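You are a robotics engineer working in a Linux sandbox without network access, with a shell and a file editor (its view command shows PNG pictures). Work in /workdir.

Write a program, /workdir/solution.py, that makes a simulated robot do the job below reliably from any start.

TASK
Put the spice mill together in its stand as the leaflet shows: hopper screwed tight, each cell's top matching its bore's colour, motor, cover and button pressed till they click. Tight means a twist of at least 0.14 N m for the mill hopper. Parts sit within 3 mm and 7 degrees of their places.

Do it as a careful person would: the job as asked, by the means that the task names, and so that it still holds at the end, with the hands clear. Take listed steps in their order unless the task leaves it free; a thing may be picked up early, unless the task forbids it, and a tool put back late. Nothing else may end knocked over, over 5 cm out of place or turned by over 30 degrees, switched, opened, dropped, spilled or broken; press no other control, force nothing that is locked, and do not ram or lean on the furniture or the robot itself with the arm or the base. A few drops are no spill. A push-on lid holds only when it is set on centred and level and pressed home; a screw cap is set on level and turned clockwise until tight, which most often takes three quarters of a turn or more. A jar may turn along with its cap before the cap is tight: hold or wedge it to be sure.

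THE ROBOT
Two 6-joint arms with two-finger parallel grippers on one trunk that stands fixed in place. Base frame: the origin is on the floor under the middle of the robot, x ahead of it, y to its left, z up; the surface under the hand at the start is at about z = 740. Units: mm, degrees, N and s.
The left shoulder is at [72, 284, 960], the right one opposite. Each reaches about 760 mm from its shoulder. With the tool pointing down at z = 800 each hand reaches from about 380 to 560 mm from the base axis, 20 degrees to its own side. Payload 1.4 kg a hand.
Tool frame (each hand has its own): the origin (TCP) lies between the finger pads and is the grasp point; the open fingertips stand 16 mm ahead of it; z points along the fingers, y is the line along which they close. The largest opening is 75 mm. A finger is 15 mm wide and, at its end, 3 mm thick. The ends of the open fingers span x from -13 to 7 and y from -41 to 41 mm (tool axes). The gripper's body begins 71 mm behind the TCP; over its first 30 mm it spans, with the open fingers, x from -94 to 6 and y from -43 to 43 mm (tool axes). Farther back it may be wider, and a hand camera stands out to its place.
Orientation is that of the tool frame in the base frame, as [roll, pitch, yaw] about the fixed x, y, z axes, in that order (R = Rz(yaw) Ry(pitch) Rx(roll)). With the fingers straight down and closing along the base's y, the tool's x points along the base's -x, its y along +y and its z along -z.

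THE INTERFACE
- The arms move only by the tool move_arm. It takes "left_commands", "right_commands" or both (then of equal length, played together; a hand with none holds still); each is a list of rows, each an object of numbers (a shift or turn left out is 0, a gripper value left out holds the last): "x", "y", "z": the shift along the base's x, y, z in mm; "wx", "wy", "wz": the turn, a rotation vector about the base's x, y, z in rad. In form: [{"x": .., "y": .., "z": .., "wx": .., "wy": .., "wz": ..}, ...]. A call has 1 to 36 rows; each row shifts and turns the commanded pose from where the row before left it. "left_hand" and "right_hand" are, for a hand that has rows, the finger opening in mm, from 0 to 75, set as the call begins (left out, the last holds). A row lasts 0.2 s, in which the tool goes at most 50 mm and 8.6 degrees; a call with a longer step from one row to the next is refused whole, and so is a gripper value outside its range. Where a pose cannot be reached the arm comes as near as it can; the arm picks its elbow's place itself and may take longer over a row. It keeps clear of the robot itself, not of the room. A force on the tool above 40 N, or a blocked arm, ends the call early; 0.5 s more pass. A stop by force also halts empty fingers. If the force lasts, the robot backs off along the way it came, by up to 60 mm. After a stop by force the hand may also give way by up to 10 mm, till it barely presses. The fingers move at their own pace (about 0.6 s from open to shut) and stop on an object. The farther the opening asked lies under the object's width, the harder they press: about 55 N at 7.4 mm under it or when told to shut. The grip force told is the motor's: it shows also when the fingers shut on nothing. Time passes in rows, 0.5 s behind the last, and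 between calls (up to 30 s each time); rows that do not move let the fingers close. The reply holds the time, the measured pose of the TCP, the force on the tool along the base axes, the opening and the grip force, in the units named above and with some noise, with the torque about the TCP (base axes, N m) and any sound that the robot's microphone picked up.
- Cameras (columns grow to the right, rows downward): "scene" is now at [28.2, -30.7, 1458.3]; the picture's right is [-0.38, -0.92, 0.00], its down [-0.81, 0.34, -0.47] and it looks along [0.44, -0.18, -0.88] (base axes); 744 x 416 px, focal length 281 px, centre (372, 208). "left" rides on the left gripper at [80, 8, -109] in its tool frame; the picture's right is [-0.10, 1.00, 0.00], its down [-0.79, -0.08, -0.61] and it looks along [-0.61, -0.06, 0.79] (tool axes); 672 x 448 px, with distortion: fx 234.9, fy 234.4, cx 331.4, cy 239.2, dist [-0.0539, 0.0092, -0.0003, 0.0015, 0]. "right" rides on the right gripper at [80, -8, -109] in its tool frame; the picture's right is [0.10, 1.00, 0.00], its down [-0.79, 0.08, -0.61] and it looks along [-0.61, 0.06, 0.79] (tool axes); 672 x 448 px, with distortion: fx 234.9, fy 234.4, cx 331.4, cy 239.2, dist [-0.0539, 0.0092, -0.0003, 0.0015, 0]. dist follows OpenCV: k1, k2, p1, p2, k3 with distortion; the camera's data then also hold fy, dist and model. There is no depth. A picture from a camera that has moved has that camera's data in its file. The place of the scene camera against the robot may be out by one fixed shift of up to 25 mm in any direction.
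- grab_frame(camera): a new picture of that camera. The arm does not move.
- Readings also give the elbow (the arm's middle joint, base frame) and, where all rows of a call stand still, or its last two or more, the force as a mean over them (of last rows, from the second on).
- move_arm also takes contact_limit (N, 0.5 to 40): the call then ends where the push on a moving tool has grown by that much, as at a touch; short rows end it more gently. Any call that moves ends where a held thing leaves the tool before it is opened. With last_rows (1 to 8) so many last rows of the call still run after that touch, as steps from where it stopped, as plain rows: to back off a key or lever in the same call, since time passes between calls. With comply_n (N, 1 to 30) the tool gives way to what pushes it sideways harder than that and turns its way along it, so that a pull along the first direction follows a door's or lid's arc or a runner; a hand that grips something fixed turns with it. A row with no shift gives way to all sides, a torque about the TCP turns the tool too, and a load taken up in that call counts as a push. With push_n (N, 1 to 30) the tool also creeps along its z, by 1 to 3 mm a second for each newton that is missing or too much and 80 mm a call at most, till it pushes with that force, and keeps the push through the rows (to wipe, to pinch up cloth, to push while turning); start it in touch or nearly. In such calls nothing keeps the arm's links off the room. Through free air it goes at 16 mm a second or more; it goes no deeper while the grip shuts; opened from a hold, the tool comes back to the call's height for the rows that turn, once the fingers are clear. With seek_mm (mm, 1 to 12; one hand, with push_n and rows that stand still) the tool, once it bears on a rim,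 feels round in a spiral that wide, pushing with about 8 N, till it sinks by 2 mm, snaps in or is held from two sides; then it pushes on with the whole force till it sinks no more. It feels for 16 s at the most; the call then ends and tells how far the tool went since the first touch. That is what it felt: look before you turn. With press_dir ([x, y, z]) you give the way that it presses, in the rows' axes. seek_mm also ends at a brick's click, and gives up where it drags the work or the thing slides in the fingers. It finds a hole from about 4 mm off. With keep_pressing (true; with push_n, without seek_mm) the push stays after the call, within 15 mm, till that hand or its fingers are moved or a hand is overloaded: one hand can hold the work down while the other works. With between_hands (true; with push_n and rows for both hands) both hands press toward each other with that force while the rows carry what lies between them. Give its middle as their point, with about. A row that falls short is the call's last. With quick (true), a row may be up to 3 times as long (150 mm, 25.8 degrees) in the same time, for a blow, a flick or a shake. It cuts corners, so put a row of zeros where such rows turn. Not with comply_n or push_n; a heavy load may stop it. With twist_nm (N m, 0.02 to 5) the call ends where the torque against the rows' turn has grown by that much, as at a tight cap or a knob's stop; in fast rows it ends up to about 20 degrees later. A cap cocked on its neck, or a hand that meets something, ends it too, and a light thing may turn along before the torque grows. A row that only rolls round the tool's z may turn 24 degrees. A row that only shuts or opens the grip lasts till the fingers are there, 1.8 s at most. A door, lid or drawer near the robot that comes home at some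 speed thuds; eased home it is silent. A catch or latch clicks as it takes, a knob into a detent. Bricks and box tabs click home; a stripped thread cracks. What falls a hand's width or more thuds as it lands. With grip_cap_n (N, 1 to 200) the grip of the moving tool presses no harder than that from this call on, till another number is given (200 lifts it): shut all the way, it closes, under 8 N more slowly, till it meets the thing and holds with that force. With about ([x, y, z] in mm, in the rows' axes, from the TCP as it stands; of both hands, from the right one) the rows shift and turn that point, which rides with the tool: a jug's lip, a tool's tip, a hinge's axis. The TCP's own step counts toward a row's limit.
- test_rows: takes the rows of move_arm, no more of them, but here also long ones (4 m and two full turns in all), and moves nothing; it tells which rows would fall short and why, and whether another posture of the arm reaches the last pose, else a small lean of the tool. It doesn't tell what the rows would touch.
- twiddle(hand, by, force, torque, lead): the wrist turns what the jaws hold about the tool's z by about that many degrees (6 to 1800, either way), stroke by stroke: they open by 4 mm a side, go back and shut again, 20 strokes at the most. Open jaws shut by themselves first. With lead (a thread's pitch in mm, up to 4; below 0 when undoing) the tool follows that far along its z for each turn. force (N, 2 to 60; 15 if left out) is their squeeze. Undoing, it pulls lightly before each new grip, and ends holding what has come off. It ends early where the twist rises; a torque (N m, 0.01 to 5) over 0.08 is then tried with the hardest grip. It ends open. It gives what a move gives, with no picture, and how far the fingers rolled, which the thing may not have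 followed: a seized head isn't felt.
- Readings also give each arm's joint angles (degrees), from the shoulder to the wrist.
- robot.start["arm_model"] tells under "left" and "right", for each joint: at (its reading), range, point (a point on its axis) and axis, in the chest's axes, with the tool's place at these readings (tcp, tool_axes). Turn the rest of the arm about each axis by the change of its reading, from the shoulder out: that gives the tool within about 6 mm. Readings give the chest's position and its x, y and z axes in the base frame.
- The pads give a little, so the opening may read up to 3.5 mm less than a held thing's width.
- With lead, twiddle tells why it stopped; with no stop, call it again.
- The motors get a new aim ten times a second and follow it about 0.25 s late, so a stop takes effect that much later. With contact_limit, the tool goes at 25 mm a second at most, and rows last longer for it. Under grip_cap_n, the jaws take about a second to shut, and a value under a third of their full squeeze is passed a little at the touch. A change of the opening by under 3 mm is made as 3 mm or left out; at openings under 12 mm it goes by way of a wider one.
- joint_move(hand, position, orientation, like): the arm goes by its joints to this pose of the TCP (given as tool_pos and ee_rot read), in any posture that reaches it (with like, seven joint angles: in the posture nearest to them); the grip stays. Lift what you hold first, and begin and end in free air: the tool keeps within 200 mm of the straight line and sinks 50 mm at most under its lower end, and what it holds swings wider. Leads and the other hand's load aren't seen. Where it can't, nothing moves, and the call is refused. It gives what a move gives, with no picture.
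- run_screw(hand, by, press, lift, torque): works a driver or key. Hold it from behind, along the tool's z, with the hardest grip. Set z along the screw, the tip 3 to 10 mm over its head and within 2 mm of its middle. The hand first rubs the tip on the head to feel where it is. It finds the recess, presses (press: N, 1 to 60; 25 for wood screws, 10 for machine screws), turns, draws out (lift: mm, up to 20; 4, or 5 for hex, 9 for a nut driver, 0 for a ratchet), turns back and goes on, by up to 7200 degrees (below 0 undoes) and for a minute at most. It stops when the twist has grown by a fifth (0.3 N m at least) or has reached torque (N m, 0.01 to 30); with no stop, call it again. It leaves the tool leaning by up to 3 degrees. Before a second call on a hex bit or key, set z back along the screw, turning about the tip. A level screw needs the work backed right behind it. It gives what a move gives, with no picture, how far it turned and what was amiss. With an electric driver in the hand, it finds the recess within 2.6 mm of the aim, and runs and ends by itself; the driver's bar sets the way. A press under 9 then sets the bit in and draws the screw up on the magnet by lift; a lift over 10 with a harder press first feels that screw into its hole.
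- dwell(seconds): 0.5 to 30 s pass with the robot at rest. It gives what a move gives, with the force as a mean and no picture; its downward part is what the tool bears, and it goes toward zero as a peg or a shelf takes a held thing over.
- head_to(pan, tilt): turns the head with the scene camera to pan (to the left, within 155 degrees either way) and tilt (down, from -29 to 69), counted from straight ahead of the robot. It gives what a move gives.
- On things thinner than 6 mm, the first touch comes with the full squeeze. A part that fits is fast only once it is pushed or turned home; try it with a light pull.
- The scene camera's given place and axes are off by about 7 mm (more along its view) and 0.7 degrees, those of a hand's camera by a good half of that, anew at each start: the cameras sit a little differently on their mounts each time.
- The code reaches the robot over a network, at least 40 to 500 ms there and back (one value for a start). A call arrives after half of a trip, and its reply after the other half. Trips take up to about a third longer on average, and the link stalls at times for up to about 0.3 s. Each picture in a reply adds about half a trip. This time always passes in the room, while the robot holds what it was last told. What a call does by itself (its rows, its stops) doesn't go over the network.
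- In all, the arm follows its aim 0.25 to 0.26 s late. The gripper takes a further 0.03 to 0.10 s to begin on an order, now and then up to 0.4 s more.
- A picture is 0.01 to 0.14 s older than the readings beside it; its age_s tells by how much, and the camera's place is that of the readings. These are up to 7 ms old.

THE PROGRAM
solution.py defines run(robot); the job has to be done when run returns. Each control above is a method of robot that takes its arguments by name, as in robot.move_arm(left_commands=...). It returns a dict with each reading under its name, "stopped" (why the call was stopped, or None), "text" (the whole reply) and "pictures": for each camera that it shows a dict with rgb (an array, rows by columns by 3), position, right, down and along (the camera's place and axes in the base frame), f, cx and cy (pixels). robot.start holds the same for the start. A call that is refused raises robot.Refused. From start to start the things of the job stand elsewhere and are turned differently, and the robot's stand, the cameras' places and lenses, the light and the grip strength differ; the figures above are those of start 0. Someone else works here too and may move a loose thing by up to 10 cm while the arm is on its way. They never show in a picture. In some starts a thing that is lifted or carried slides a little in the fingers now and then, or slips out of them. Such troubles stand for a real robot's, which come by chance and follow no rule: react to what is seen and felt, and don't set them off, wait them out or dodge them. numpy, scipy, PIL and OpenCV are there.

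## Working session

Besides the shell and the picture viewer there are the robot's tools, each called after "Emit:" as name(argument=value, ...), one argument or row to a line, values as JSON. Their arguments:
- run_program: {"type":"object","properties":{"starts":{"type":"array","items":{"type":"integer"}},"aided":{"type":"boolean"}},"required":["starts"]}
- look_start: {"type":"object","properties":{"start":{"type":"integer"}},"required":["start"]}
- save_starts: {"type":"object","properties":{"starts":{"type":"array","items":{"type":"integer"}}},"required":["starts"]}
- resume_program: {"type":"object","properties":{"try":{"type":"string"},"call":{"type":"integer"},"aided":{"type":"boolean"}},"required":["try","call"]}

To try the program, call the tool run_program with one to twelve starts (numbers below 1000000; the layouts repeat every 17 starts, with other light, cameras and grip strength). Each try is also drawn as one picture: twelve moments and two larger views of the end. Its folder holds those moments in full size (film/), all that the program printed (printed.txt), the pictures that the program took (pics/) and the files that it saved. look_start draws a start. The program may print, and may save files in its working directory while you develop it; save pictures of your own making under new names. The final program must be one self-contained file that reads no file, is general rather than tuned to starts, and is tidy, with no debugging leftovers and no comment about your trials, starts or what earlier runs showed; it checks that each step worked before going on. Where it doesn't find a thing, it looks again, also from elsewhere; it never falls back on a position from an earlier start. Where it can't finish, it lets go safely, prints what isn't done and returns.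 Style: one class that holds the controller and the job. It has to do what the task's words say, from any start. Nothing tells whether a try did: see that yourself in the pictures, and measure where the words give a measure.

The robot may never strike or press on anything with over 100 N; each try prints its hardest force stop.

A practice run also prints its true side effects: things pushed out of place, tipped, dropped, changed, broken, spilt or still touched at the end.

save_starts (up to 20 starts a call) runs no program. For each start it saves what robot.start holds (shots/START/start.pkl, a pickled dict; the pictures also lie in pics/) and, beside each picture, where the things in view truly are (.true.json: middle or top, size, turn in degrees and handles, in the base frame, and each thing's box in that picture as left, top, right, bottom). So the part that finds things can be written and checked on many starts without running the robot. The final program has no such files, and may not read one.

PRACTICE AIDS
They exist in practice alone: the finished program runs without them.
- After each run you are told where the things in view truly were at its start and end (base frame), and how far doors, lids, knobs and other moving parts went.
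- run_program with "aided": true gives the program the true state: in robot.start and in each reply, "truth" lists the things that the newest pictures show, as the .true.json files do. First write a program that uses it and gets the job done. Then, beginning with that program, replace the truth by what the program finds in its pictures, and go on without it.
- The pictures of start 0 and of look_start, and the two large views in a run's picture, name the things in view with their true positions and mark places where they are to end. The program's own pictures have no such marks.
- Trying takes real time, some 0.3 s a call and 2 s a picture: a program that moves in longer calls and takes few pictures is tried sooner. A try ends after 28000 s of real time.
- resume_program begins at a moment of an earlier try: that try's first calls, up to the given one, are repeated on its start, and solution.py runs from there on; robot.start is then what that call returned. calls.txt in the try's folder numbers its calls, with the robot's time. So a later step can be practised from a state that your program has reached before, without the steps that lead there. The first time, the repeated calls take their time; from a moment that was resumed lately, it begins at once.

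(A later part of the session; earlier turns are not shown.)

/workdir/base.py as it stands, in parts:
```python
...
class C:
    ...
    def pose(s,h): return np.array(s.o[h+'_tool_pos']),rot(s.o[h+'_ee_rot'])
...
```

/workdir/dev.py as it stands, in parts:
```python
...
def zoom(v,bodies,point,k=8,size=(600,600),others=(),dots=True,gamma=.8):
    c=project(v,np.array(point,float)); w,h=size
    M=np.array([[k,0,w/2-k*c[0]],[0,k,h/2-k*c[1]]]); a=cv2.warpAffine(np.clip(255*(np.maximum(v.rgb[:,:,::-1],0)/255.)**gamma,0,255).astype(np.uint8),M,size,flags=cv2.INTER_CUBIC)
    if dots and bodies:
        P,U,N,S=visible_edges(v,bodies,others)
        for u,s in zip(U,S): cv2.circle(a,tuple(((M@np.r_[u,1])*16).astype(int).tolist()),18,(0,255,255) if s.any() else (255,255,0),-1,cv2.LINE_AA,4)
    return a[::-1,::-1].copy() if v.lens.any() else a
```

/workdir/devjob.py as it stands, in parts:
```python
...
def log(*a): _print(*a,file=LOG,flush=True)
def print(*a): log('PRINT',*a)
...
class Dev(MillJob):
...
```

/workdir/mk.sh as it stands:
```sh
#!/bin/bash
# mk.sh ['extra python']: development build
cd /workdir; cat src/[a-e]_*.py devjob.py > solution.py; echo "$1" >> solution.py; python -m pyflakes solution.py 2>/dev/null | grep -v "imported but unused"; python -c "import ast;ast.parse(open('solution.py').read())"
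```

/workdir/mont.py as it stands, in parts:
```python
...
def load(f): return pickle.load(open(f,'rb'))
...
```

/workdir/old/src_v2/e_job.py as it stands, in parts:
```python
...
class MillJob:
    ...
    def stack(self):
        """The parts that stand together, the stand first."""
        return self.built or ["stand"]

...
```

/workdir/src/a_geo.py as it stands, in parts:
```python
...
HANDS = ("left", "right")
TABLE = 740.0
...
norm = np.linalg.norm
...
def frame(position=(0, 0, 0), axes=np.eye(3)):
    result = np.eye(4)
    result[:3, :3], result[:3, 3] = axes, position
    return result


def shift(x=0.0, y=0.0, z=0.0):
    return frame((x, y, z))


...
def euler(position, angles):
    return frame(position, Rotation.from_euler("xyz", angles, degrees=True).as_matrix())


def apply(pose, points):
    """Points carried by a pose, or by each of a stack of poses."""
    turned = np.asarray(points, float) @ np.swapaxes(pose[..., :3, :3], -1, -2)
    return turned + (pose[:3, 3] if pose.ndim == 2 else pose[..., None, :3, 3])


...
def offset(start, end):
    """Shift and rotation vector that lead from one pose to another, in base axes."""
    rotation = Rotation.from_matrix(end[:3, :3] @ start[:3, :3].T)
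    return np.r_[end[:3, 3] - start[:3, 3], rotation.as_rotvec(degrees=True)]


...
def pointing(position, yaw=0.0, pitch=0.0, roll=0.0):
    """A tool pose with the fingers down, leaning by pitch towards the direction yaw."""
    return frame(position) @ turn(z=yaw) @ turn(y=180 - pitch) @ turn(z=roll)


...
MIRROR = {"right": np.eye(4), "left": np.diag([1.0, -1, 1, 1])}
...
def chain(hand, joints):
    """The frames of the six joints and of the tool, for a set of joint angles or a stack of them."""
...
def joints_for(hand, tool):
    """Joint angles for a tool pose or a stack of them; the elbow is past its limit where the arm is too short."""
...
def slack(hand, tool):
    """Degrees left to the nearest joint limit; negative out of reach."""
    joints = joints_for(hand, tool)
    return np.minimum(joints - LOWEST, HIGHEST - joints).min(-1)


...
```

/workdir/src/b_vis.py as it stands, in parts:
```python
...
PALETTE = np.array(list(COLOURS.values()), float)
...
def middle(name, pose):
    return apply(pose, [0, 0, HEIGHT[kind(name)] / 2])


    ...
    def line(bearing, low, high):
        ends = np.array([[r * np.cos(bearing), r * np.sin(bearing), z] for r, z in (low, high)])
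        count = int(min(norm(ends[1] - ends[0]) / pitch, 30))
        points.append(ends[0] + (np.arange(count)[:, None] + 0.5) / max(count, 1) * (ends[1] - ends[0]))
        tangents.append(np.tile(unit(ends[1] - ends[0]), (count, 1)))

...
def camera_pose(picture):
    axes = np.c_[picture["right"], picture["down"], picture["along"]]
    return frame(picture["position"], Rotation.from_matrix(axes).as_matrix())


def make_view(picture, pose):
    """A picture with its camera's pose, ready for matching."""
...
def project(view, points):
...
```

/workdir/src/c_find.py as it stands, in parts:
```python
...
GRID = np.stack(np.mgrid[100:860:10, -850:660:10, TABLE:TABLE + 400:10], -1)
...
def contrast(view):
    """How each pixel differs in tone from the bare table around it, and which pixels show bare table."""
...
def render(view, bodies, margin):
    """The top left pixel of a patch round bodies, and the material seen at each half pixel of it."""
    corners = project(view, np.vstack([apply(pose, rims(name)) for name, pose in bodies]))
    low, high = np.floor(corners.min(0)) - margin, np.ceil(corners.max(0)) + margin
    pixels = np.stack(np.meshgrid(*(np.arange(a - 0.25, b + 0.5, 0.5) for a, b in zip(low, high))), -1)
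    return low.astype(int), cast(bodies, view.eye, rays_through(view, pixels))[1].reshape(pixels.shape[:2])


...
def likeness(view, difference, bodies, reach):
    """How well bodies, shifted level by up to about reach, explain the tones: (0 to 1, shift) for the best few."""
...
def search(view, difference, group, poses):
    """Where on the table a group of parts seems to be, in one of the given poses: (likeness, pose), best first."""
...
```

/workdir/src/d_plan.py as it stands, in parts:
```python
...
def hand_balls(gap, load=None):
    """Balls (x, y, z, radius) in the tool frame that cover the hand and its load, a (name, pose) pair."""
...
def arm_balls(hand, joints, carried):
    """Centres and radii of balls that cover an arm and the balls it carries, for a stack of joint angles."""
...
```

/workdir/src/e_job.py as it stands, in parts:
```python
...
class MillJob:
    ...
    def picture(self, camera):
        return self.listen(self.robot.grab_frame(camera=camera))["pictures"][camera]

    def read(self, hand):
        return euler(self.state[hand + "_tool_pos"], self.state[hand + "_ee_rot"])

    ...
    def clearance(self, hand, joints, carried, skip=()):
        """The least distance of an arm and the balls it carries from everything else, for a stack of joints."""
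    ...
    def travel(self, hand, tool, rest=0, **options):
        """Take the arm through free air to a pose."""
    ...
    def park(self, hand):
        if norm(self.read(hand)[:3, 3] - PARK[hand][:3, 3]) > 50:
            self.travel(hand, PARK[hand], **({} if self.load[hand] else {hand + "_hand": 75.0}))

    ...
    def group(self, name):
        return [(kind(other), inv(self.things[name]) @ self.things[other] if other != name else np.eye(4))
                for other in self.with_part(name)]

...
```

View /workdir/tmp/a.png

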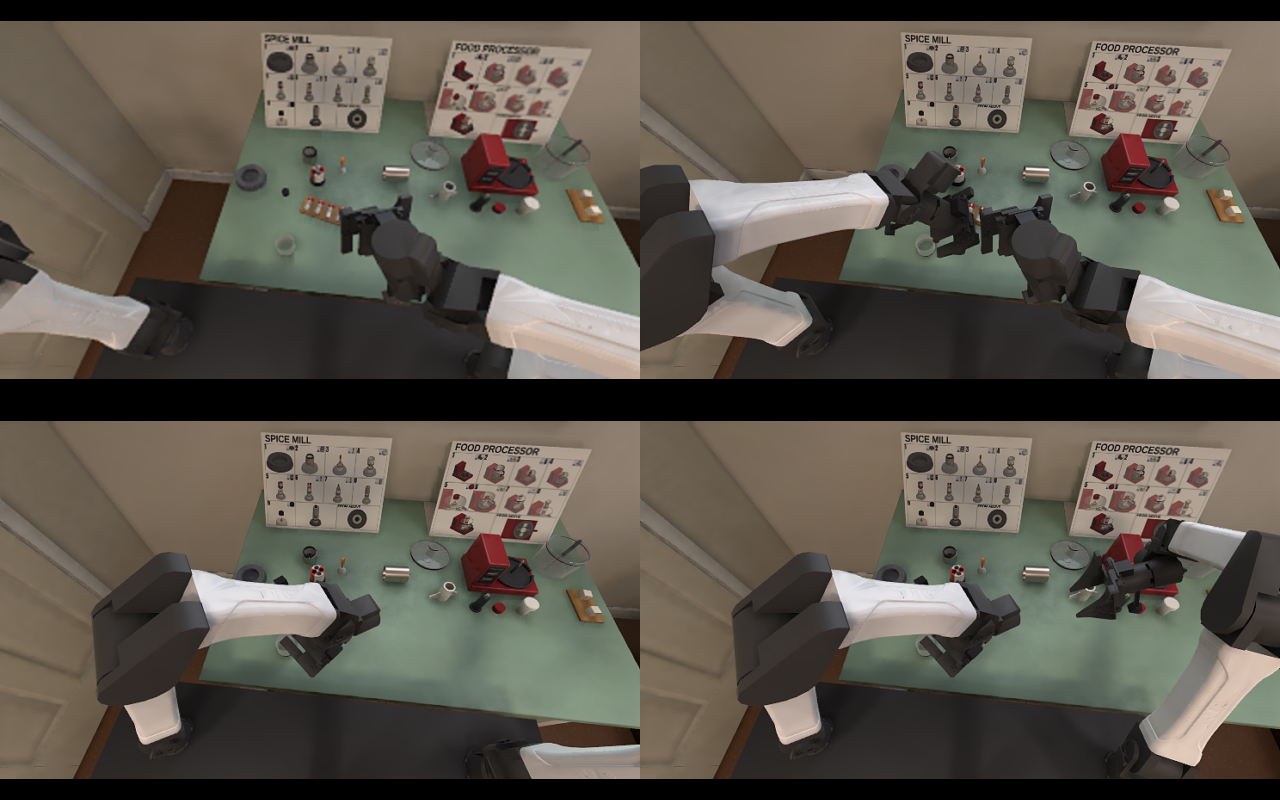

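View /workdir/tmp/b.png

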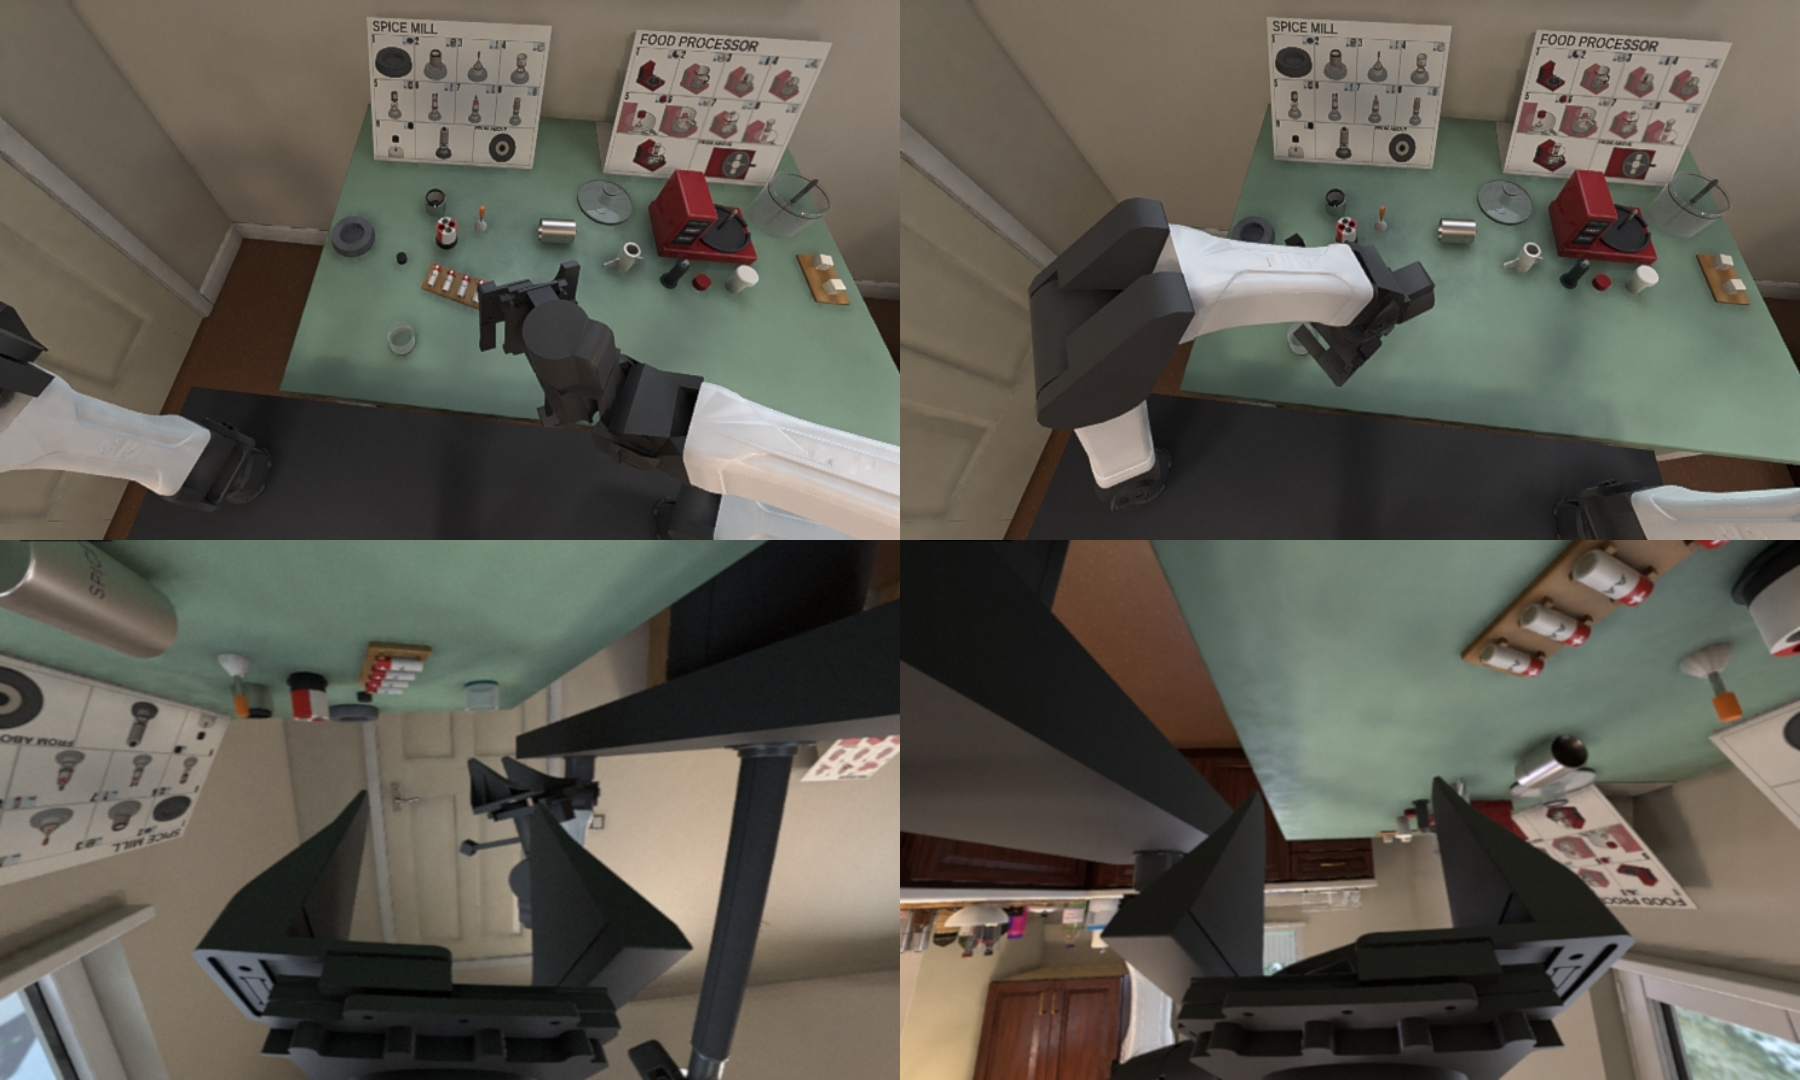

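```bash
cd /workdir && cat > tmp/e3.py <<'E'
import re
def go(s):
    for h in HANDS: s.park(h)
    s.space=GRID[...,2]-TABLE-60
    out=[]
    rng=np.random.default_rng(1)
    for hand in HANDS:
      s.travel(hand,MIRROR[hand]@pointing((380,-200,1000),20,30)@MIRROR[hand])
      n=0
      while n<70:
        z=rng.uniform(770,1000); y=rng.uniform(-520,150); pitch=rng.uniform(-30,76); yaw=rng.uniform(-90,120); down=rng.random()<0.3
        a=MIRROR[hand]@pointing((rng.uniform(260,380),y,z) if not down else (rng.uniform(130,280),y,1010),yaw,pitch)@MIRROR[hand]
        d=np.array([0,0,-4.]) if down else np.array([-4.,0,0])
        P=np.array([frame(d*k)@a for k in range(35)])
        J=joints_for(hand,P); cl=s.clearance(hand,J,hand_balls(75)); sl=slack(hand,P)
        if cl[0]<35 or cl.min()>5 or sl[:np.argmax(cl<5)+1].min()<3: continue
        n+=1
        cur=s.read(hand); mid=shift(z=max(1000-a[2,3],0))@a
        st=[offset(cur,mid),offset(mid,a)]+[np.r_[d,0,0,0]]*34
        rows=[dict(zip(("x","y","z","wx","wy","wz"),np.r_[t[:3],np.radians(t[3:])].tolist())) for t in st]
        try: o=s.robot.r.test_rows(**{hand+'_commands':rows})
        except s.robot.Refused as e: log('REF',e); continue
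        out.append((hand,P,o['text'])); 
      s.park(hand)
    pickle.dump(out,open('tests.pkl','wb'))
    for k,(hand,t) in enumerate((('left',euler([307,89.5,875.3],[-179.7,-16.6,51.4])),('left',pointing((430,0,900),-30,60)),('left',pointing((430,0,900),20,30)),('left',pointing((430,0,900),-100,30)))):
        s.travel(hand,t,3); p=s.picture('scene'); pickle.dump((p,s.read(hand),s.state['left_joint angles']),open(f'arm{k}.pkl','wb'))
        if k==0: s.travel('right',pointing((420,-300,930),95,72),3)
        p=s.picture('right'); pickle.dump((p,s.read(hand),s.state['left_joint angles']),open(f'armr{k}.pkl','wb'))
Dev.run=go
E
./mk.sh "$(cat tmp/e3.py)"
```

```text
(no output)
```

Emit:
run_program(
  starts=[5],
)

```text
start 5: the program ran to its end; ended at 68 s after 159 calls; force stops 0; side effects: none; picture: runs/037_start5/film.png
truly, at the start (base frame, mm): mill stand middle [533.0, 283.0, 751.0], turned 14.0 degrees; mill foot middle [638.0, 102.0, 762.0], turned 137.0 degrees; grinding cone middle [597.0, -10.0, 773.0], turned -45.0 degrees; battery cell middle [451.0, 83.0, 755.0], turned -105.0 degrees; battery cell middle [443.0, 50.0, 755.0], turned -105.0 degrees; battery cell middle [434.0, 17.0, 755.0], turned -105.0 degrees; battery cell middle [425.0, -16.0, 755.0], turned -105.0 degrees; mill hopper middle [308.0, 130.0, 760.0], turned -58.0 degrees; motor unit middle [547.0, 66.0, 769.0], turned 69.0 degrees; mill cover middle [586.0, -189.0, 765.0], turned 92.0 degrees; mill button middle [490.0, 162.0, 747.0], turned -164.0 degrees; drive spindle middle [500.0, -433.0, 777.0], turned -90.0 degrees; cell rest middle [438.0, 34.0, 747.0], turned -105.0 degrees; paddle knob middle [500.0, -500.0, 748.0], turned 180.0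 degrees; whipping paddle middle [530.0, -335.0, 769.0], turned -75.0 degrees; food pusher middle [500.0, -569.0, 767.0], turned -90.0 degrees
truly, at the end (base frame, mm): mill stand middle [533.0, 283.0, 751.0], turned 14.0 degrees; mill foot middle [638.0, 102.0, 762.0], turned 137.0 degrees; grinding cone middle [597.0, -10.0, 773.0], turned -45.0 degrees; battery cell middle [451.0, 83.0, 755.0], turned -105.0 degrees; battery cell middle [443.0, 50.0, 755.0], turned -105.0 degrees; battery cell middle [434.0, 17.0, 755.0], turned -105.0 degrees; battery cell middle [425.0, -16.0, 755.0], turned -105.0 degrees; mill hopper middle [308.0, 130.0, 760.0], turned -58.0 degrees; motor unit middle [547.0, 66.0, 769.0], turned 69.0 degrees; mill cover middle [586.0, -189.0, 765.0], turned 92.0 degrees; mill button middle [490.0, 162.0, 747.0], turned -164.0 degrees; cell rest middle [438.0, 34.0, 747.0], turned -105.0 degrees; whipping paddle middle [530.0, -335.0, 769.0], turned -75.0 degrees; food pusher middle [500.0, -569.0, 767.0], turned -90.0 degrees; drive spindle middle [500.0, -433.0, 777.0], turned -90.0 degrees; paddle knob middle [500.0, -500.0, 748.0], turned 180.0 degrees
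built 0
```

```bash
cd /workdir && cat > tmp/f2.py <<'E'
exec(open('dev.py').read())
import re
T=pickle.load(open('runs/037_start5/tests.pkl','rb'))
for hand,P,t in T:
    m=re.search(r'\(row (\d+): ([^;]*);',t)
    if not m: k=None; why='ok'
    else: k=int(m.group(1))-2; why=m.group(2)
    J=joints_for(hand,P); C,R=arm_balls(hand,J,hand_balls(75))
    pl=np.maximum(C[...,2]-900,C[...,0]-140)-R
    if k is None: print(hand,'ok','plate min %.0f'%pl.min(), C[-1][pl[-1].argmin()].round()); continue
    if k<1: print(hand,'early',k,why); continue
    i=pl[k].argmin(); print(hand[0],why[-12:],'plate %.0f'%pl[k].min(),'ball',i,C[k,i].round(),R[i],'dn' if P[1,2,3]<P[0,2,3]-1 else '',J[k].round())
E
python tmp/f2.py | sed -E 's/ +/ /g; s/\. / /g' | sort | awk '{print}' | cut -c1-110 | head -150
```

```text
l he shoulder) plate -15 ball 22 [142 144 906.] 21.0 [ 49 -14 144 73 135 121.]
l he shoulder) plate -5 ball 22 [ 67 -123 916.] 21.0 [ 90 43 67 92 160 113.]
l robot's body plate -14 ball 22 [103 353 907.] 21.0 [-58 -87 168 31 49 -15.]
l robot's body plate -15 ball 22 [146 -11 872.] 21.0 dn [ 75 11 140 -43 112 7.]
l robot's body plate -20 ball 22 [115 308 901.] 21.0 [ -9 -54 166 23 91 1.]
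l robot's body plate -21 ball 22 [126 445 900.] 21.0 [ -42 -23 152 60 52 -104.]
l robot's body plate -27 ball 22 [ 87 387 894.] 21.0 [-59 -50 161 48 34 -65.]
l robot's body plate -28 ball 22 [ 90 397 893.] 21.0 [-74 -66 172 7 65 -10.]
l robot's body plate -33 ball 22 [128 -18 867.] 21.0 dn [ 77 15 132 -26 118 15.]
l robot's body plate -36 ball 22 [123 272 885.] 21.0 [ 0 -46 168 20 108 21.]
l robot's body plate -4 ball 42 [136 201 880.] 0.0 [ 12 -37 168 19 45 -51.]
l robot's body plate -45 ball 22 [116 44 873.] 21.0 dn [ 81 -2 151 -29 150 26.]
l robot's body plate -5 ball 39 [135 161 892.] 0.0 dn [ 48 -19 144 41 82 -30.]
l robot's body plate -50 ball 22 [ 81 158 871.] 21.0 dn [ 83 -39 172 -15 133 20.]
l robot's body plate -55 ball 22 [ 62 90 866.] 21.0 dn [ 86 -6 154 -21 115 18.]
l robot's body plate 1 ball 42 [141 -61 896.] 0.0 dn [ 67 10 147 -44 85 -2.]
l robot's body plate 14 ball 22 [ 175 -111 860.] 21.0 [ 74 32 106 -9 144 33.]
l robot's body plate 18 ball 22 [179 39 857.] 21.0 [ 62 9 135 4 146 53.]
l robot's body plate 2 ball 45 [142 291 899.] 0.0 [ 8 -30 156 53 95 -104.]
l robot's body plate 21 ball 32 [117 171 921.] 0.0 dn [ 49 -33 137 66 92 10.]
l robot's body plate 3 ball 40 [143 35 901.] 0.0 [ 63 5 124 32 81 -25.]
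l robot's body plate 3 ball 42 [142 207 903.] 0.0 [ 34 -10 144 45 89 -29.]
l robot's body plate 37 ball 58 [106 492 937.] 0.0 dn [-58 -43 142 45 103 18.]
l robot's body plate 48 ball 22 [141 267 969.] 21.0 [ 5 -35 146 37 100 16.]
l robot's body plate 5 ball 41 [145 21 905.] 0.0 [ 60 10 120 45 92 22.]
l robot's body plate 54 ball 28 [ 99 192 954.] 0.0 dn [ 19 -65 142 72 59 -40.]
l robot's body plate 6 ball 40 [ 146 -111 899.] 0.0 [71 27 95 52 99 55.]
l robot's body plate 6 ball 72 [146 178 902.] 0.0 [ 13 -8 154 34 61 90.]
l robot's body plate 7 ball 40 [147 216 899.] 0.0 [ 34 -9 140 52 92 -27.]
l robot's body plate 7 ball 71 [147 261 906.] 0.0 [ 36 -25 149 49 97 44.]
l robot's body plate 8 ball 37 [148 376 899.] 0.0 [ -4 -32 149 61 95 -99.]
left early -1 joint 4 at its end (1 is at the shoulder)
left early -1 joint 4 at its end (1 is at the shoulder)
left early -1 joint 4 at its end (1 is at the shoulder)
left early -1 joint 4 at its end (1 is at the shoulder)
left early -1 joint 4 at its end (1 is at the shoulder)
left early -1 joint 4 at its end (1 is at the shoulder)
left early -1 the arm would meet the robot's body
left ok plate min -1 [135 55 899.]
left ok plate min -12 [149 457 866.]
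left ok plate min -13 [127 397 884.]
left ok plate min -14 [126 109 883.]
left ok plate min -14 [126 99 860.]
left ok plate min -15 [125 379 883.]
left ok plate min -18 [102 71 882.]
left ok plate min -19 [118 438 881.]
left ok plate min -2 [ 90 40 898.]
left ok plate min -20 [120 62 864.]
left ok plate min -21 [119 94 879.]
left ok plate min -22 [ 93 120 899.]
left ok plate min -23 [115 164 898.]
left ok plate min -24 [137 253 882.]
left ok plate min -30 [102 -13 870.]
left ok plate min -34 [106 503 862.]
left ok plate min -35 [105 513 862.]
left ok plate min -35 [105 59 863.]
left ok plate min -36 [125 58 881.]
left ok plate min -37 [101 11 863.]
left ok plate min -4 [135 146 896.]
left ok plate min -4 [136 490 896.]
left ok plate min -5 [ 81 70 916.]
left ok plate min -5 [138 315 916.]
left ok plate min -7 [ 133 -101 893.]
left ok plate min -8 [ 110 -101 892.]
left ok plate min -9 [152 464 904.]
left ok plate min 2 [139 501 902.]
left ok plate min 2 [163 398 922.]
left ok plate min 3 [140 389 903.]
left ok plate min 3 [143 485 898.]
left ok plate min 5 [145 440 905.]
r robot's body plate -1 ball 65 [ 139 -328 896.] 0.0 [-10 -30 144 64 87 -61.]
r robot's body plate -11 ball 64 [ 129 -310 887.] 0.0 [ 22 -16 143 65 101 -40.]
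r robot's body plate -12 ball 37 [ 128 -126 886.] 0.0 dn [ 26 -19 155 37 63 105.]
r robot's body plate -13 ball 79 [127 151 883.] 0.0 dn [ 74 31 90 35 80 -21.]
r robot's body plate -19 ball 22 [142 14 868.] 21.0 dn [ 75 23 110 61 157 106.]
r robot's body plate -2 ball 62 [ 128 -348 898.] 0.0 [-26 -30 141 68 88 -56.]
r robot's body plate -2 ball 62 [ 138 -297 893.] 0.0 [ 17 -27 142 67 92 -50.]
r robot's body plate -24 ball 22 [137 4 865.] 21.0 dn [ 72 16 122 33 148 78.]
r robot's body plate -26 ball 22 [ 135 -415 870.] 21.0 dn [-56 -38 173 -20 75 -7.]
r robot's body plate -29 ball 32 [ 111 -111 861.] 0.0 dn [ 50 6 129 52 73 67.]
r robot's body plate -31 ball 22 [ 113 -298 890.] 21.0 [ 1 -75 170 27 92 1.]
r robot's body plate -41 ball 22 [ 120 -372 865.] 21.0 dn [-34 -42 165 49 33 -80.]
r robot's body plate -44 ball 22 [ 109 -209 877.] 21.0 [ 55 -48 171 3 115 17.]
r robot's body plate -45 ball 22 [116 -71 872.] 21.0 dn [ 77 -6 158 -42 109 7.]
r robot's body plate -53 ball 22 [ 60 -114 868.] 21.0 dn [ 90 -9 147 44 158 91.]
r robot's body plate -55 ball 22 [101 23 866.] 21.0 dn [ 78 21 115 48 147 94.]
r robot's body plate -8 ball 64 [ 132 -369 888.] 0.0 [ -25 -31 145 69 81 -105.]
r robot's body plate 1 ball 64 [ 141 -337 895.] 0.0 [-29 -33 144 65 78 -68.]
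r robot's body plate 16 ball 66 [ 156 -292 912.] 0.0 [-29 -33 144 69 54 -92.]
r robot's body plate 19 ball 40 [ 154 -460 919.] 0.0 [-42 -26 145 36 96 12.]
r robot's body plate 21 ball 72 [ 161 -339 902.] 0.0 [ 21 -3 150 44 118 -66.]
r robot's body plate 4 ball 35 [ 144 -440 898.] 0.0 dn [-42 -20 138 56 89 -11.]
r robot's body plate 49 ball 28 [ 158 -428 949.] 0.0 dn [-45 -49 138 61 81 -15.]
r robot's body plate 5 ball 70 [143 -79 905.] 0.0 [ 56 -11 138 44 97 37.]
r robot's body plate 68 ball 35 [ 208 -392 967.] 0.0 dn [-32 -56 142 55 71 -22.]
r robot's body plate 69 ball 28 [ 190 -384 969.] 0.0 dn [-12 -53 137 61 100 13.]
r robot's body plate 7 ball 40 [147 -71 904.] 0.0 [ 51 3 128 47 85 111.]
right early -1 joint 4 at its end (1 is at the shoulder)
right early -1 joint 4 at its end (1 is at the shoulder)
right early -1 joint 4 at its end (1 is at the shoulder)
right early -1 joint 4 at its end (1 is at the shoulder)
right early -1 joint 4 at its end (1 is at the shoulder)
right early -1 joint 4 at its end (1 is at the shoulder)
right early -1 joint 4 at its end (1 is at the shoulder)
right early -1 joint 4 at its end (1 is at the shoulder)
right early -1 joint 4 at its end (1 is at the shoulder)
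right early -1 the arm would meet the robot's body
right early -1 the arm would meet the robot's body
right early -1 the arm would meet the robot's body
right early -1 the arm would meet the robot's body
right ok plate min -0 [ 161 -325 889.]
right ok plate min -1 [ 139 -266 898.]
right ok plate min -10 [ 130 -121 887.]
right ok plate min -10 [ 130 -139 885.]
right ok plate min -11 [ 128 -142 889.]
right ok plate min -11 [126 -21 889.]
right ok plate min -11 [129 -53 885.]
right ok plate min -11 [132 44 910.]
right ok plate min -12 [128 -5 883.]
right ok plate min -13 [127 41 887.]
right ok plate min -13 [147 2 908.]
right ok plate min -18 [ 122 -394 882.]
right ok plate min -18 [ 83 -456 903.]
right ok plate min -2 [ 137 -222 898.]
right ok plate min -20 [ 120 -447 877.]
right ok plate min -21 [ 119 -122 876.]
right ok plate min -29 [ 103 -113 871.]
right ok plate min -29 [ 132 -195 875.]
right ok plate min -29 [ 68 103 892.]
right ok plate min -3 [ 120 -209 918.]
right ok plate min -3 [ 125 -178 897.]
right ok plate min -4 [ 157 -343 889.]
right ok plate min -42 [ 119 -442 833.]
right ok plate min -42 [ 98 91 857.]
right ok plate min -7 [ 135 -175 914.]
right ok plate min -7 [ 82 -73 914.]
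right ok plate min -8 [ 134 -352 913.]
right ok plate min 1 [ 141 -461 895.]
right ok plate min 2 [142 8 898.]
right ok plate min 5 [ 145 -394 903.]
```

```bash
cd /workdir && cat > tmp/f2.py <<'E'
exec(open('dev.py').read())
import re
T=pickle.load(open('runs/037_start5/tests.pkl','rb'))
img=np.full((900,1500,3),255,np.uint8)
def pt(x,z,o): return (int(o+(x-40)*3),int((1060-z)*3))
for o in (0,750):
    for x in range(40,280,20): cv2.line(img,pt(x,760,o),pt(x,1060,o),(220,220,220)); cv2.putText(img,str(x),pt(x,765,o),0,.4,(0,0,0))
    for z in range(780,1060,20): cv2.line(img,pt(40,z,o),pt(280,z,o),(220,220,220)); cv2.putText(img,str(z),pt(40,z,o),0,.4,(0,0,0))
for hand,P,t in T:
    m=re.search(r'\(row (\d+): ([^;]*);',t)
    k=int(m.group(1))-2 if m else 35
    if k<1: continue
    J=joints_for(hand,P); C,R=arm_balls(hand,J,hand_balls(75))
    cam=apply(P,[[80,0,-109]])[:,0]; F=C[:,23:]
    for c in cam[:k]:
        if c[0]<280: cv2.circle(img,pt(c[0],c[2],0),2,(0,160,0) if abs(c[1])<330 else (200,200,0),-1)
    for c in F[:k].reshape(-1,3):
        if c[0]<280: cv2.circle(img,pt(c[0],c[2],750),1,(0,160,0) if abs(c[1])<330 else (200,200,0),-1)
    if k<35 and 'body' in m.group(2):
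        pl=np.maximum(F[k,:,2]-900,F[k,:,0]-140).min()
        if cam[k,0]<280: cv2.circle(img,pt(cam[k,0],cam[k,2],0),5,(0,0,255) if pl>12 else (200,0,200),2 if pl>12 else 1)
cv2.imwrite('tmp/a.png',img)
E
python tmp/f2.py
```

```text
(no output)
```

View /workdir/tmp/a.png

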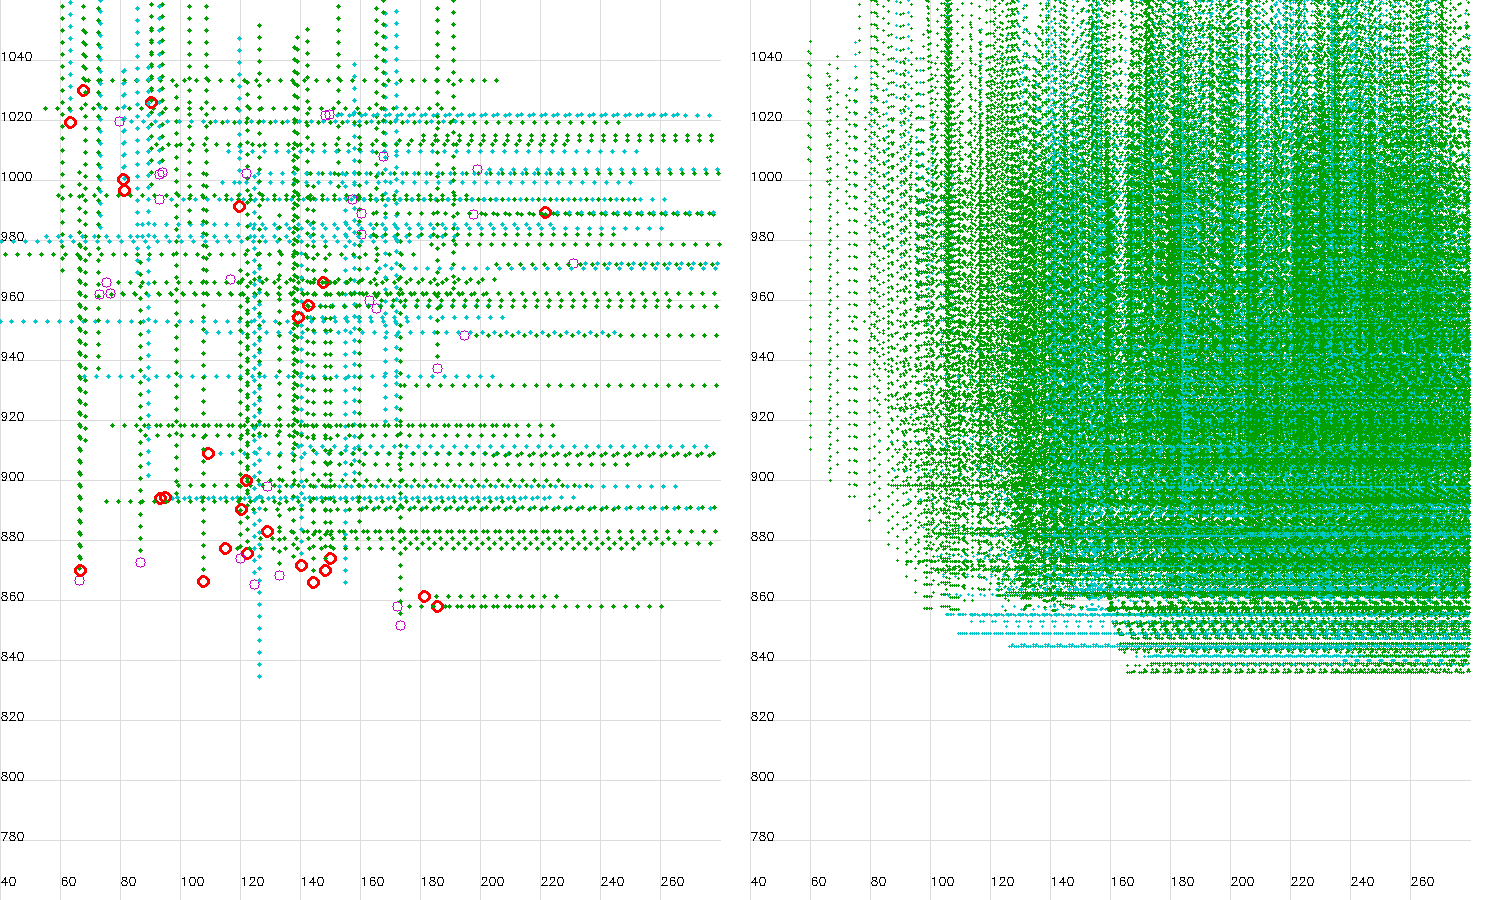

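```bash
cd /workdir && cat > tmp/f3.py <<'E'
exec(open('dev.py').read())
import re
T=pickle.load(open('runs/037_start5/tests.pkl','rb'))
fr=[];bl=[]
for hand,P,t in T:
    m=re.search(r'\(row (\d+): ([^;]*);',t)
    k=int(m.group(1))-2 if m else 35
    if k<1: continue
    J=joints_for(hand,P); C,R=arm_balls(hand,J,hand_balls(75)); C=C[:,9:];R=R[9:]
    x,y,z=C[...,0],abs(C[...,1]),C[...,2]
    plate=np.maximum(np.maximum(z-850,x-160),y-400)-R
    sh=np.maximum(np.hypot(x-60,y-300)-60,z-1000)-R
    F=chain(hand,J)[:,:,:3,3]; a=F[:,1][:,None]; b=F[:,2][:,None]; u=np.clip(((C-a)*(b-a)).sum(-1)/264**2,0,1); up=norm(C-a-u[...,None]*(b-a),axis=-1)-40-R
    D=np.stack([plate.min(1),sh.min(1),up.min(1)],1)
    fr.append(D[:k].min(0))
    if k<35 and 'body' in m.group(2): bl.append(np.r_[D[k],J[k]])
fr=np.array(fr); bl=np.array(bl); np.set_printoptions(precision=0)
print(np.sort(fr,0)[:10].T); print(bl[np.argsort(-bl[:,:3].min(1))][:25])
# overlay
out=[]
for k in range(4):
  for pre in ('arm','armr'):
    p,rd,j=pickle.load(open(f'runs/037_start5/{pre}{k}.pkl','rb')); 
    sh=np.zeros(3)
    v=make_view(p,camera_pose(p)); J=joints_for('left',rd)[None]; C,R=arm_balls('left',J,hand_balls(75)); Fr=chain('left',J)[0]
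    C=np.vstack([C[0],apply(Fr[3]@MIRROR['left'],[-60,0,74])]); R=np.r_[R,32]
    c=project(v,Fr[4][:3,3]); z=2.6; M=np.array([[z,0,220-z*c[0]],[0,z,260-z*c[1]]]); a=cv2.warpAffine((255*(p['rgb'][:,:,::-1]/255.)**.6).astype(np.uint8),M,(440,520),flags=cv2.INTER_CUBIC)
    for i,(cc,r) in enumerate(zip(C,R)):
        u=M@np.r_[project(v,cc),1]; cv2.circle(a,tuple(u.astype(int).tolist()),int(max(z*r*v.focal[0]/((cc-v.eye)@v.pose[:3,2]),1)),(0,0,255) if i==len(R)-1 else (0,255,255),1)
    out.append(a)
cv2.imwrite('tmp/a.png',np.vstack([np.hstack(out[0::2]),np.hstack(out[1::2])]))
E
python tmp/f3.py
```

```text
[[-10.  -6.  -2.  -2.  -2.  -1.  -1.   0.   1.   1.]
 [-24. -21. -19. -15. -11.  -9.  -8.  -6.  -4.  -3.]
 [ -7.  -7.  -6.  -4.  -0.   0.   3.   5.   5.   7.]]
[[  22.   17.   18.   -4.  -32.  149.   61.   95.  -99.]
 [  31.   16.   18.  -25.  -31.  145.   69.   81. -105.]
 [  16.   48.   61.   21.   -3.  150.   44.  118.  -66.]
 [  22.   14.   35.  -74.  -66.  172.    7.   65.  -10.]
 [  62.    9.   10.  -42.  -26.  145.   36.   96.   12.]
 [   9.   60.   64.   56.  -11.  138.   44.   97.   37.]
 [  46.    8.   11.  -29.  -33.  144.   69.   54.  -92.]
 [   8.   50.   60.   26.  -19.  155.   37.   63.  105.]
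 [   7.  115.  120.   50.    6.  129.   52.   73.   67.]
 [   7.  129.  130.   63.    5.  124.   32.   81.  -25.]
 [   7.  142.  143.   51.    3.  128.   47.   85.  111.]
 [  83.    7.    9.    5.  -35.  146.   37.  100.   16.]
 [   7.   28.   32.   48.  -19.  144.   41.   82.  -30.]
 [   7.   66.  227.   74.   31.   90.   35.   80.  -21.]
 [   6.   23.   45.   55.  -48.  171.    3.  115.   17.]
 [  38.    6.    6.  -29.  -33.  144.   65.   78.  -68.]
 [  32.    5.    6.  -10.  -30.  144.   64.   87.  -61.]
 [  48.    3.    3.  -26.  -30.  141.   68.   88.  -56.]
 [   3.   10.   15.    8.  -30.  156.   53.   95. -104.]
 [   3.  139.  221.   71.   27.   95.   52.   99.   55.]
 [   3.    9.   25.  -42.  -23.  152.   60.   52. -104.]
 [   2.  163.  164.   81.   -2.  151.  -29.  150.   26.]
 [   2.   18.   25.   34.   -9.  140.   52.   92.  -27.]
 [  43.    1.    2.   17.  -27.  142.   67.   92.  -50.]
 [  28.    1.    4.   22.  -16.  143.   65.  101.  -40.]]
```

View /workdir/tmp/a.png

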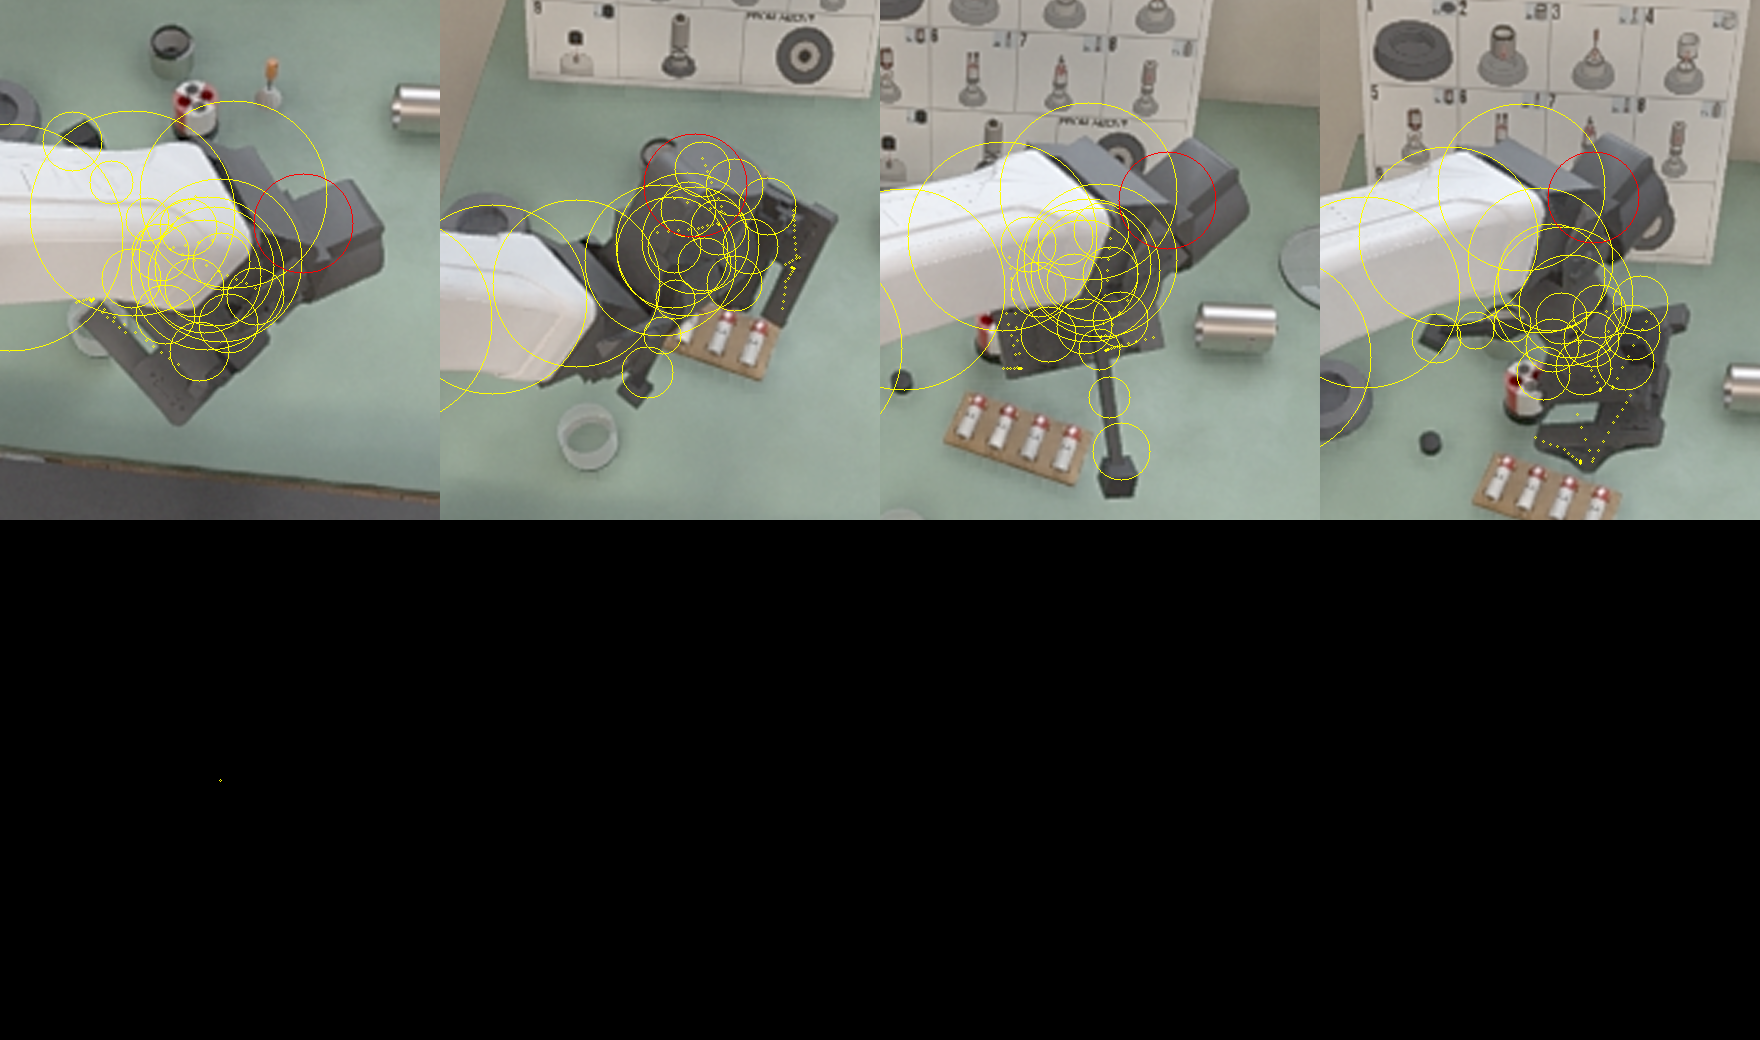

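```bash
cd /workdir && cat tmp/sv5.py | head -40; python - <<'E'
import pickle
D=pickle.load(open('/workdir/tmp/sdata2.pkl','rb')); print(type(D),len(D)); d=D[0] if isinstance(D,list) else list(D.values())[0]; print(type(d), [type(x) for x in d] if not isinstance(d,dict) else d.keys())
E
ls -t tmp/*.py | head -20; grep -l sdata2 tmp/*.py
```

```text
exec(open('dev.py').read())
for run in sys.argv[1:]:
  for d in sorted(glob.glob(f'runs/{run}*')):
    pic,truth,sh,things,space,room=load(sorted(glob.glob(d+'/scene*.pkl'))[0])
    T=[(NAMES[t['name']],true_pose(t)) for t in truth if t['name'] in NAMES]
    v=make_view(pic,camera_pose(pic)); D,bare=contrast(v); out=[]
    H={n:search(v,D,[(n,np.eye(4))],attitudes(n)) for n in LIKENESS}
    off=middle('motor',H['motor'][0][1])-middle('motor',dict(T)['motor'])
    for n in LIKENESS:
        Q=[q for m,q in T if m==n]; o=[]; k=4 if n=='cell' else 1
        for sc,P in H[n][:k+1]:
            t=min(T,key=lambda t:norm(middle(*t)+off-middle(n,P))); dd=norm(middle(n,P)-middle(*t)-off)
            o.append(f"{sc*100:.0f}"+('x' if dd>25 else t[0][:2] if t[0]!=n else ''))
        out.append(n[:3]+' '+' '.join(o))
    print(d[5:],'; '.join(out),flush=True)
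<class 'list'> 52
<class 'tuple'> [<class 'str'>, <class 'dict'>, <class 'numpy.ndarray'>, <class 'list'>]
tmp/f3.py
tmp/f2.py
tmp/e3.py
tmp/e2.py
tmp/f1.py
tmp/c4.py
tmp/c3.py
tmp/mkdata.py
tmp/c2.py
tmp/sv5.py
tmp/sv4.py
tmp/sv3.py
tmp/sv2.py
tmp/e1.py
tmp/idx.py
tmp/c1.py
tmp/sv.py
tmp/sopt.py
tmp/sreg.py
tmp/sdata.py
tmp/c3.py
tmp/mkdata.py
```

```bash
cd /workdir && cat tmp/mkdata.py | head -30; cat > tmp/f4.py <<'E'
exec(open('dev.py').read())
D=load('tmp/sdata2.pkl'); out=[]
for kindn in sys.argv[1:]:
  for tag,pic,cam,T in D[-16:]:
    v=make_view(pic,cam); Q=[q for n,q in T if n==kindn]
    if not Q: out.append(np.zeros((220,110,3),np.uint8)); continue
    df=contrast(v)[0]; sc=likeness(v,df,[(kindn,Q[0])],8); 
    a=zoom(v,[],middle(kindn,Q[0]),2.4,(110,110),gamma=.9)
    low,mat=render(v,[(kindn,Q[0])],30); c=(project(v,middle(kindn,Q[0]))-low)*2
    b=cv2.warpAffine(cv2.GaussianBlur(PALETTE[mat][...,::-1].astype(np.uint8),(0,0),1.6),np.array([[1.2,0,55-1.2*c[0]],[0,1.2,55-1.2*c[1]]]),(110,110))
    cv2.putText(b,'%s %.2f'%(tag[-2:],sc[0][0] if sc else 0),(2,12),0,.45,(0,0,0)); out.append(np.vstack([a,b]))
im=np.vstack([np.hstack(out[i:i+16]) for i in range(0,len(out),16)])
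cv2.imwrite('tmp/a.png',im)
E
python tmp/f4.py hopper cover foot
```

```text
exec(open('dev.py').read())
out=[]
for s,p,C,T in load('tmp/sdata.pkl'): out.append((f's{s}',p,C,T))
for d in sorted(glob.glob('runs/035*')):
    F=sorted(glob.glob(d+'/scene*.pkl'))
    for f in (F[0],F[-1]):
        pic,truth,sh,things,space,room=load(f)
        T=[(NAMES[t['name']],true_pose(t)) for t in truth if t['name'] in NAMES and t['centre'][2]<790]
        v=make_view(pic,camera_pose(pic))
        if f==F[0]:
            D,_=contrast(v); P=search(v,D,[('motor',np.eye(4))],attitudes('motor'))[0][1]; off=dict(T)['motor'][:3,3]-P[:3,3]
        out.append((d[9:],pic,frame(off)@camera_pose(pic),T))
pickle.dump(out,open('tmp/sdata2.pkl','wb'))
```

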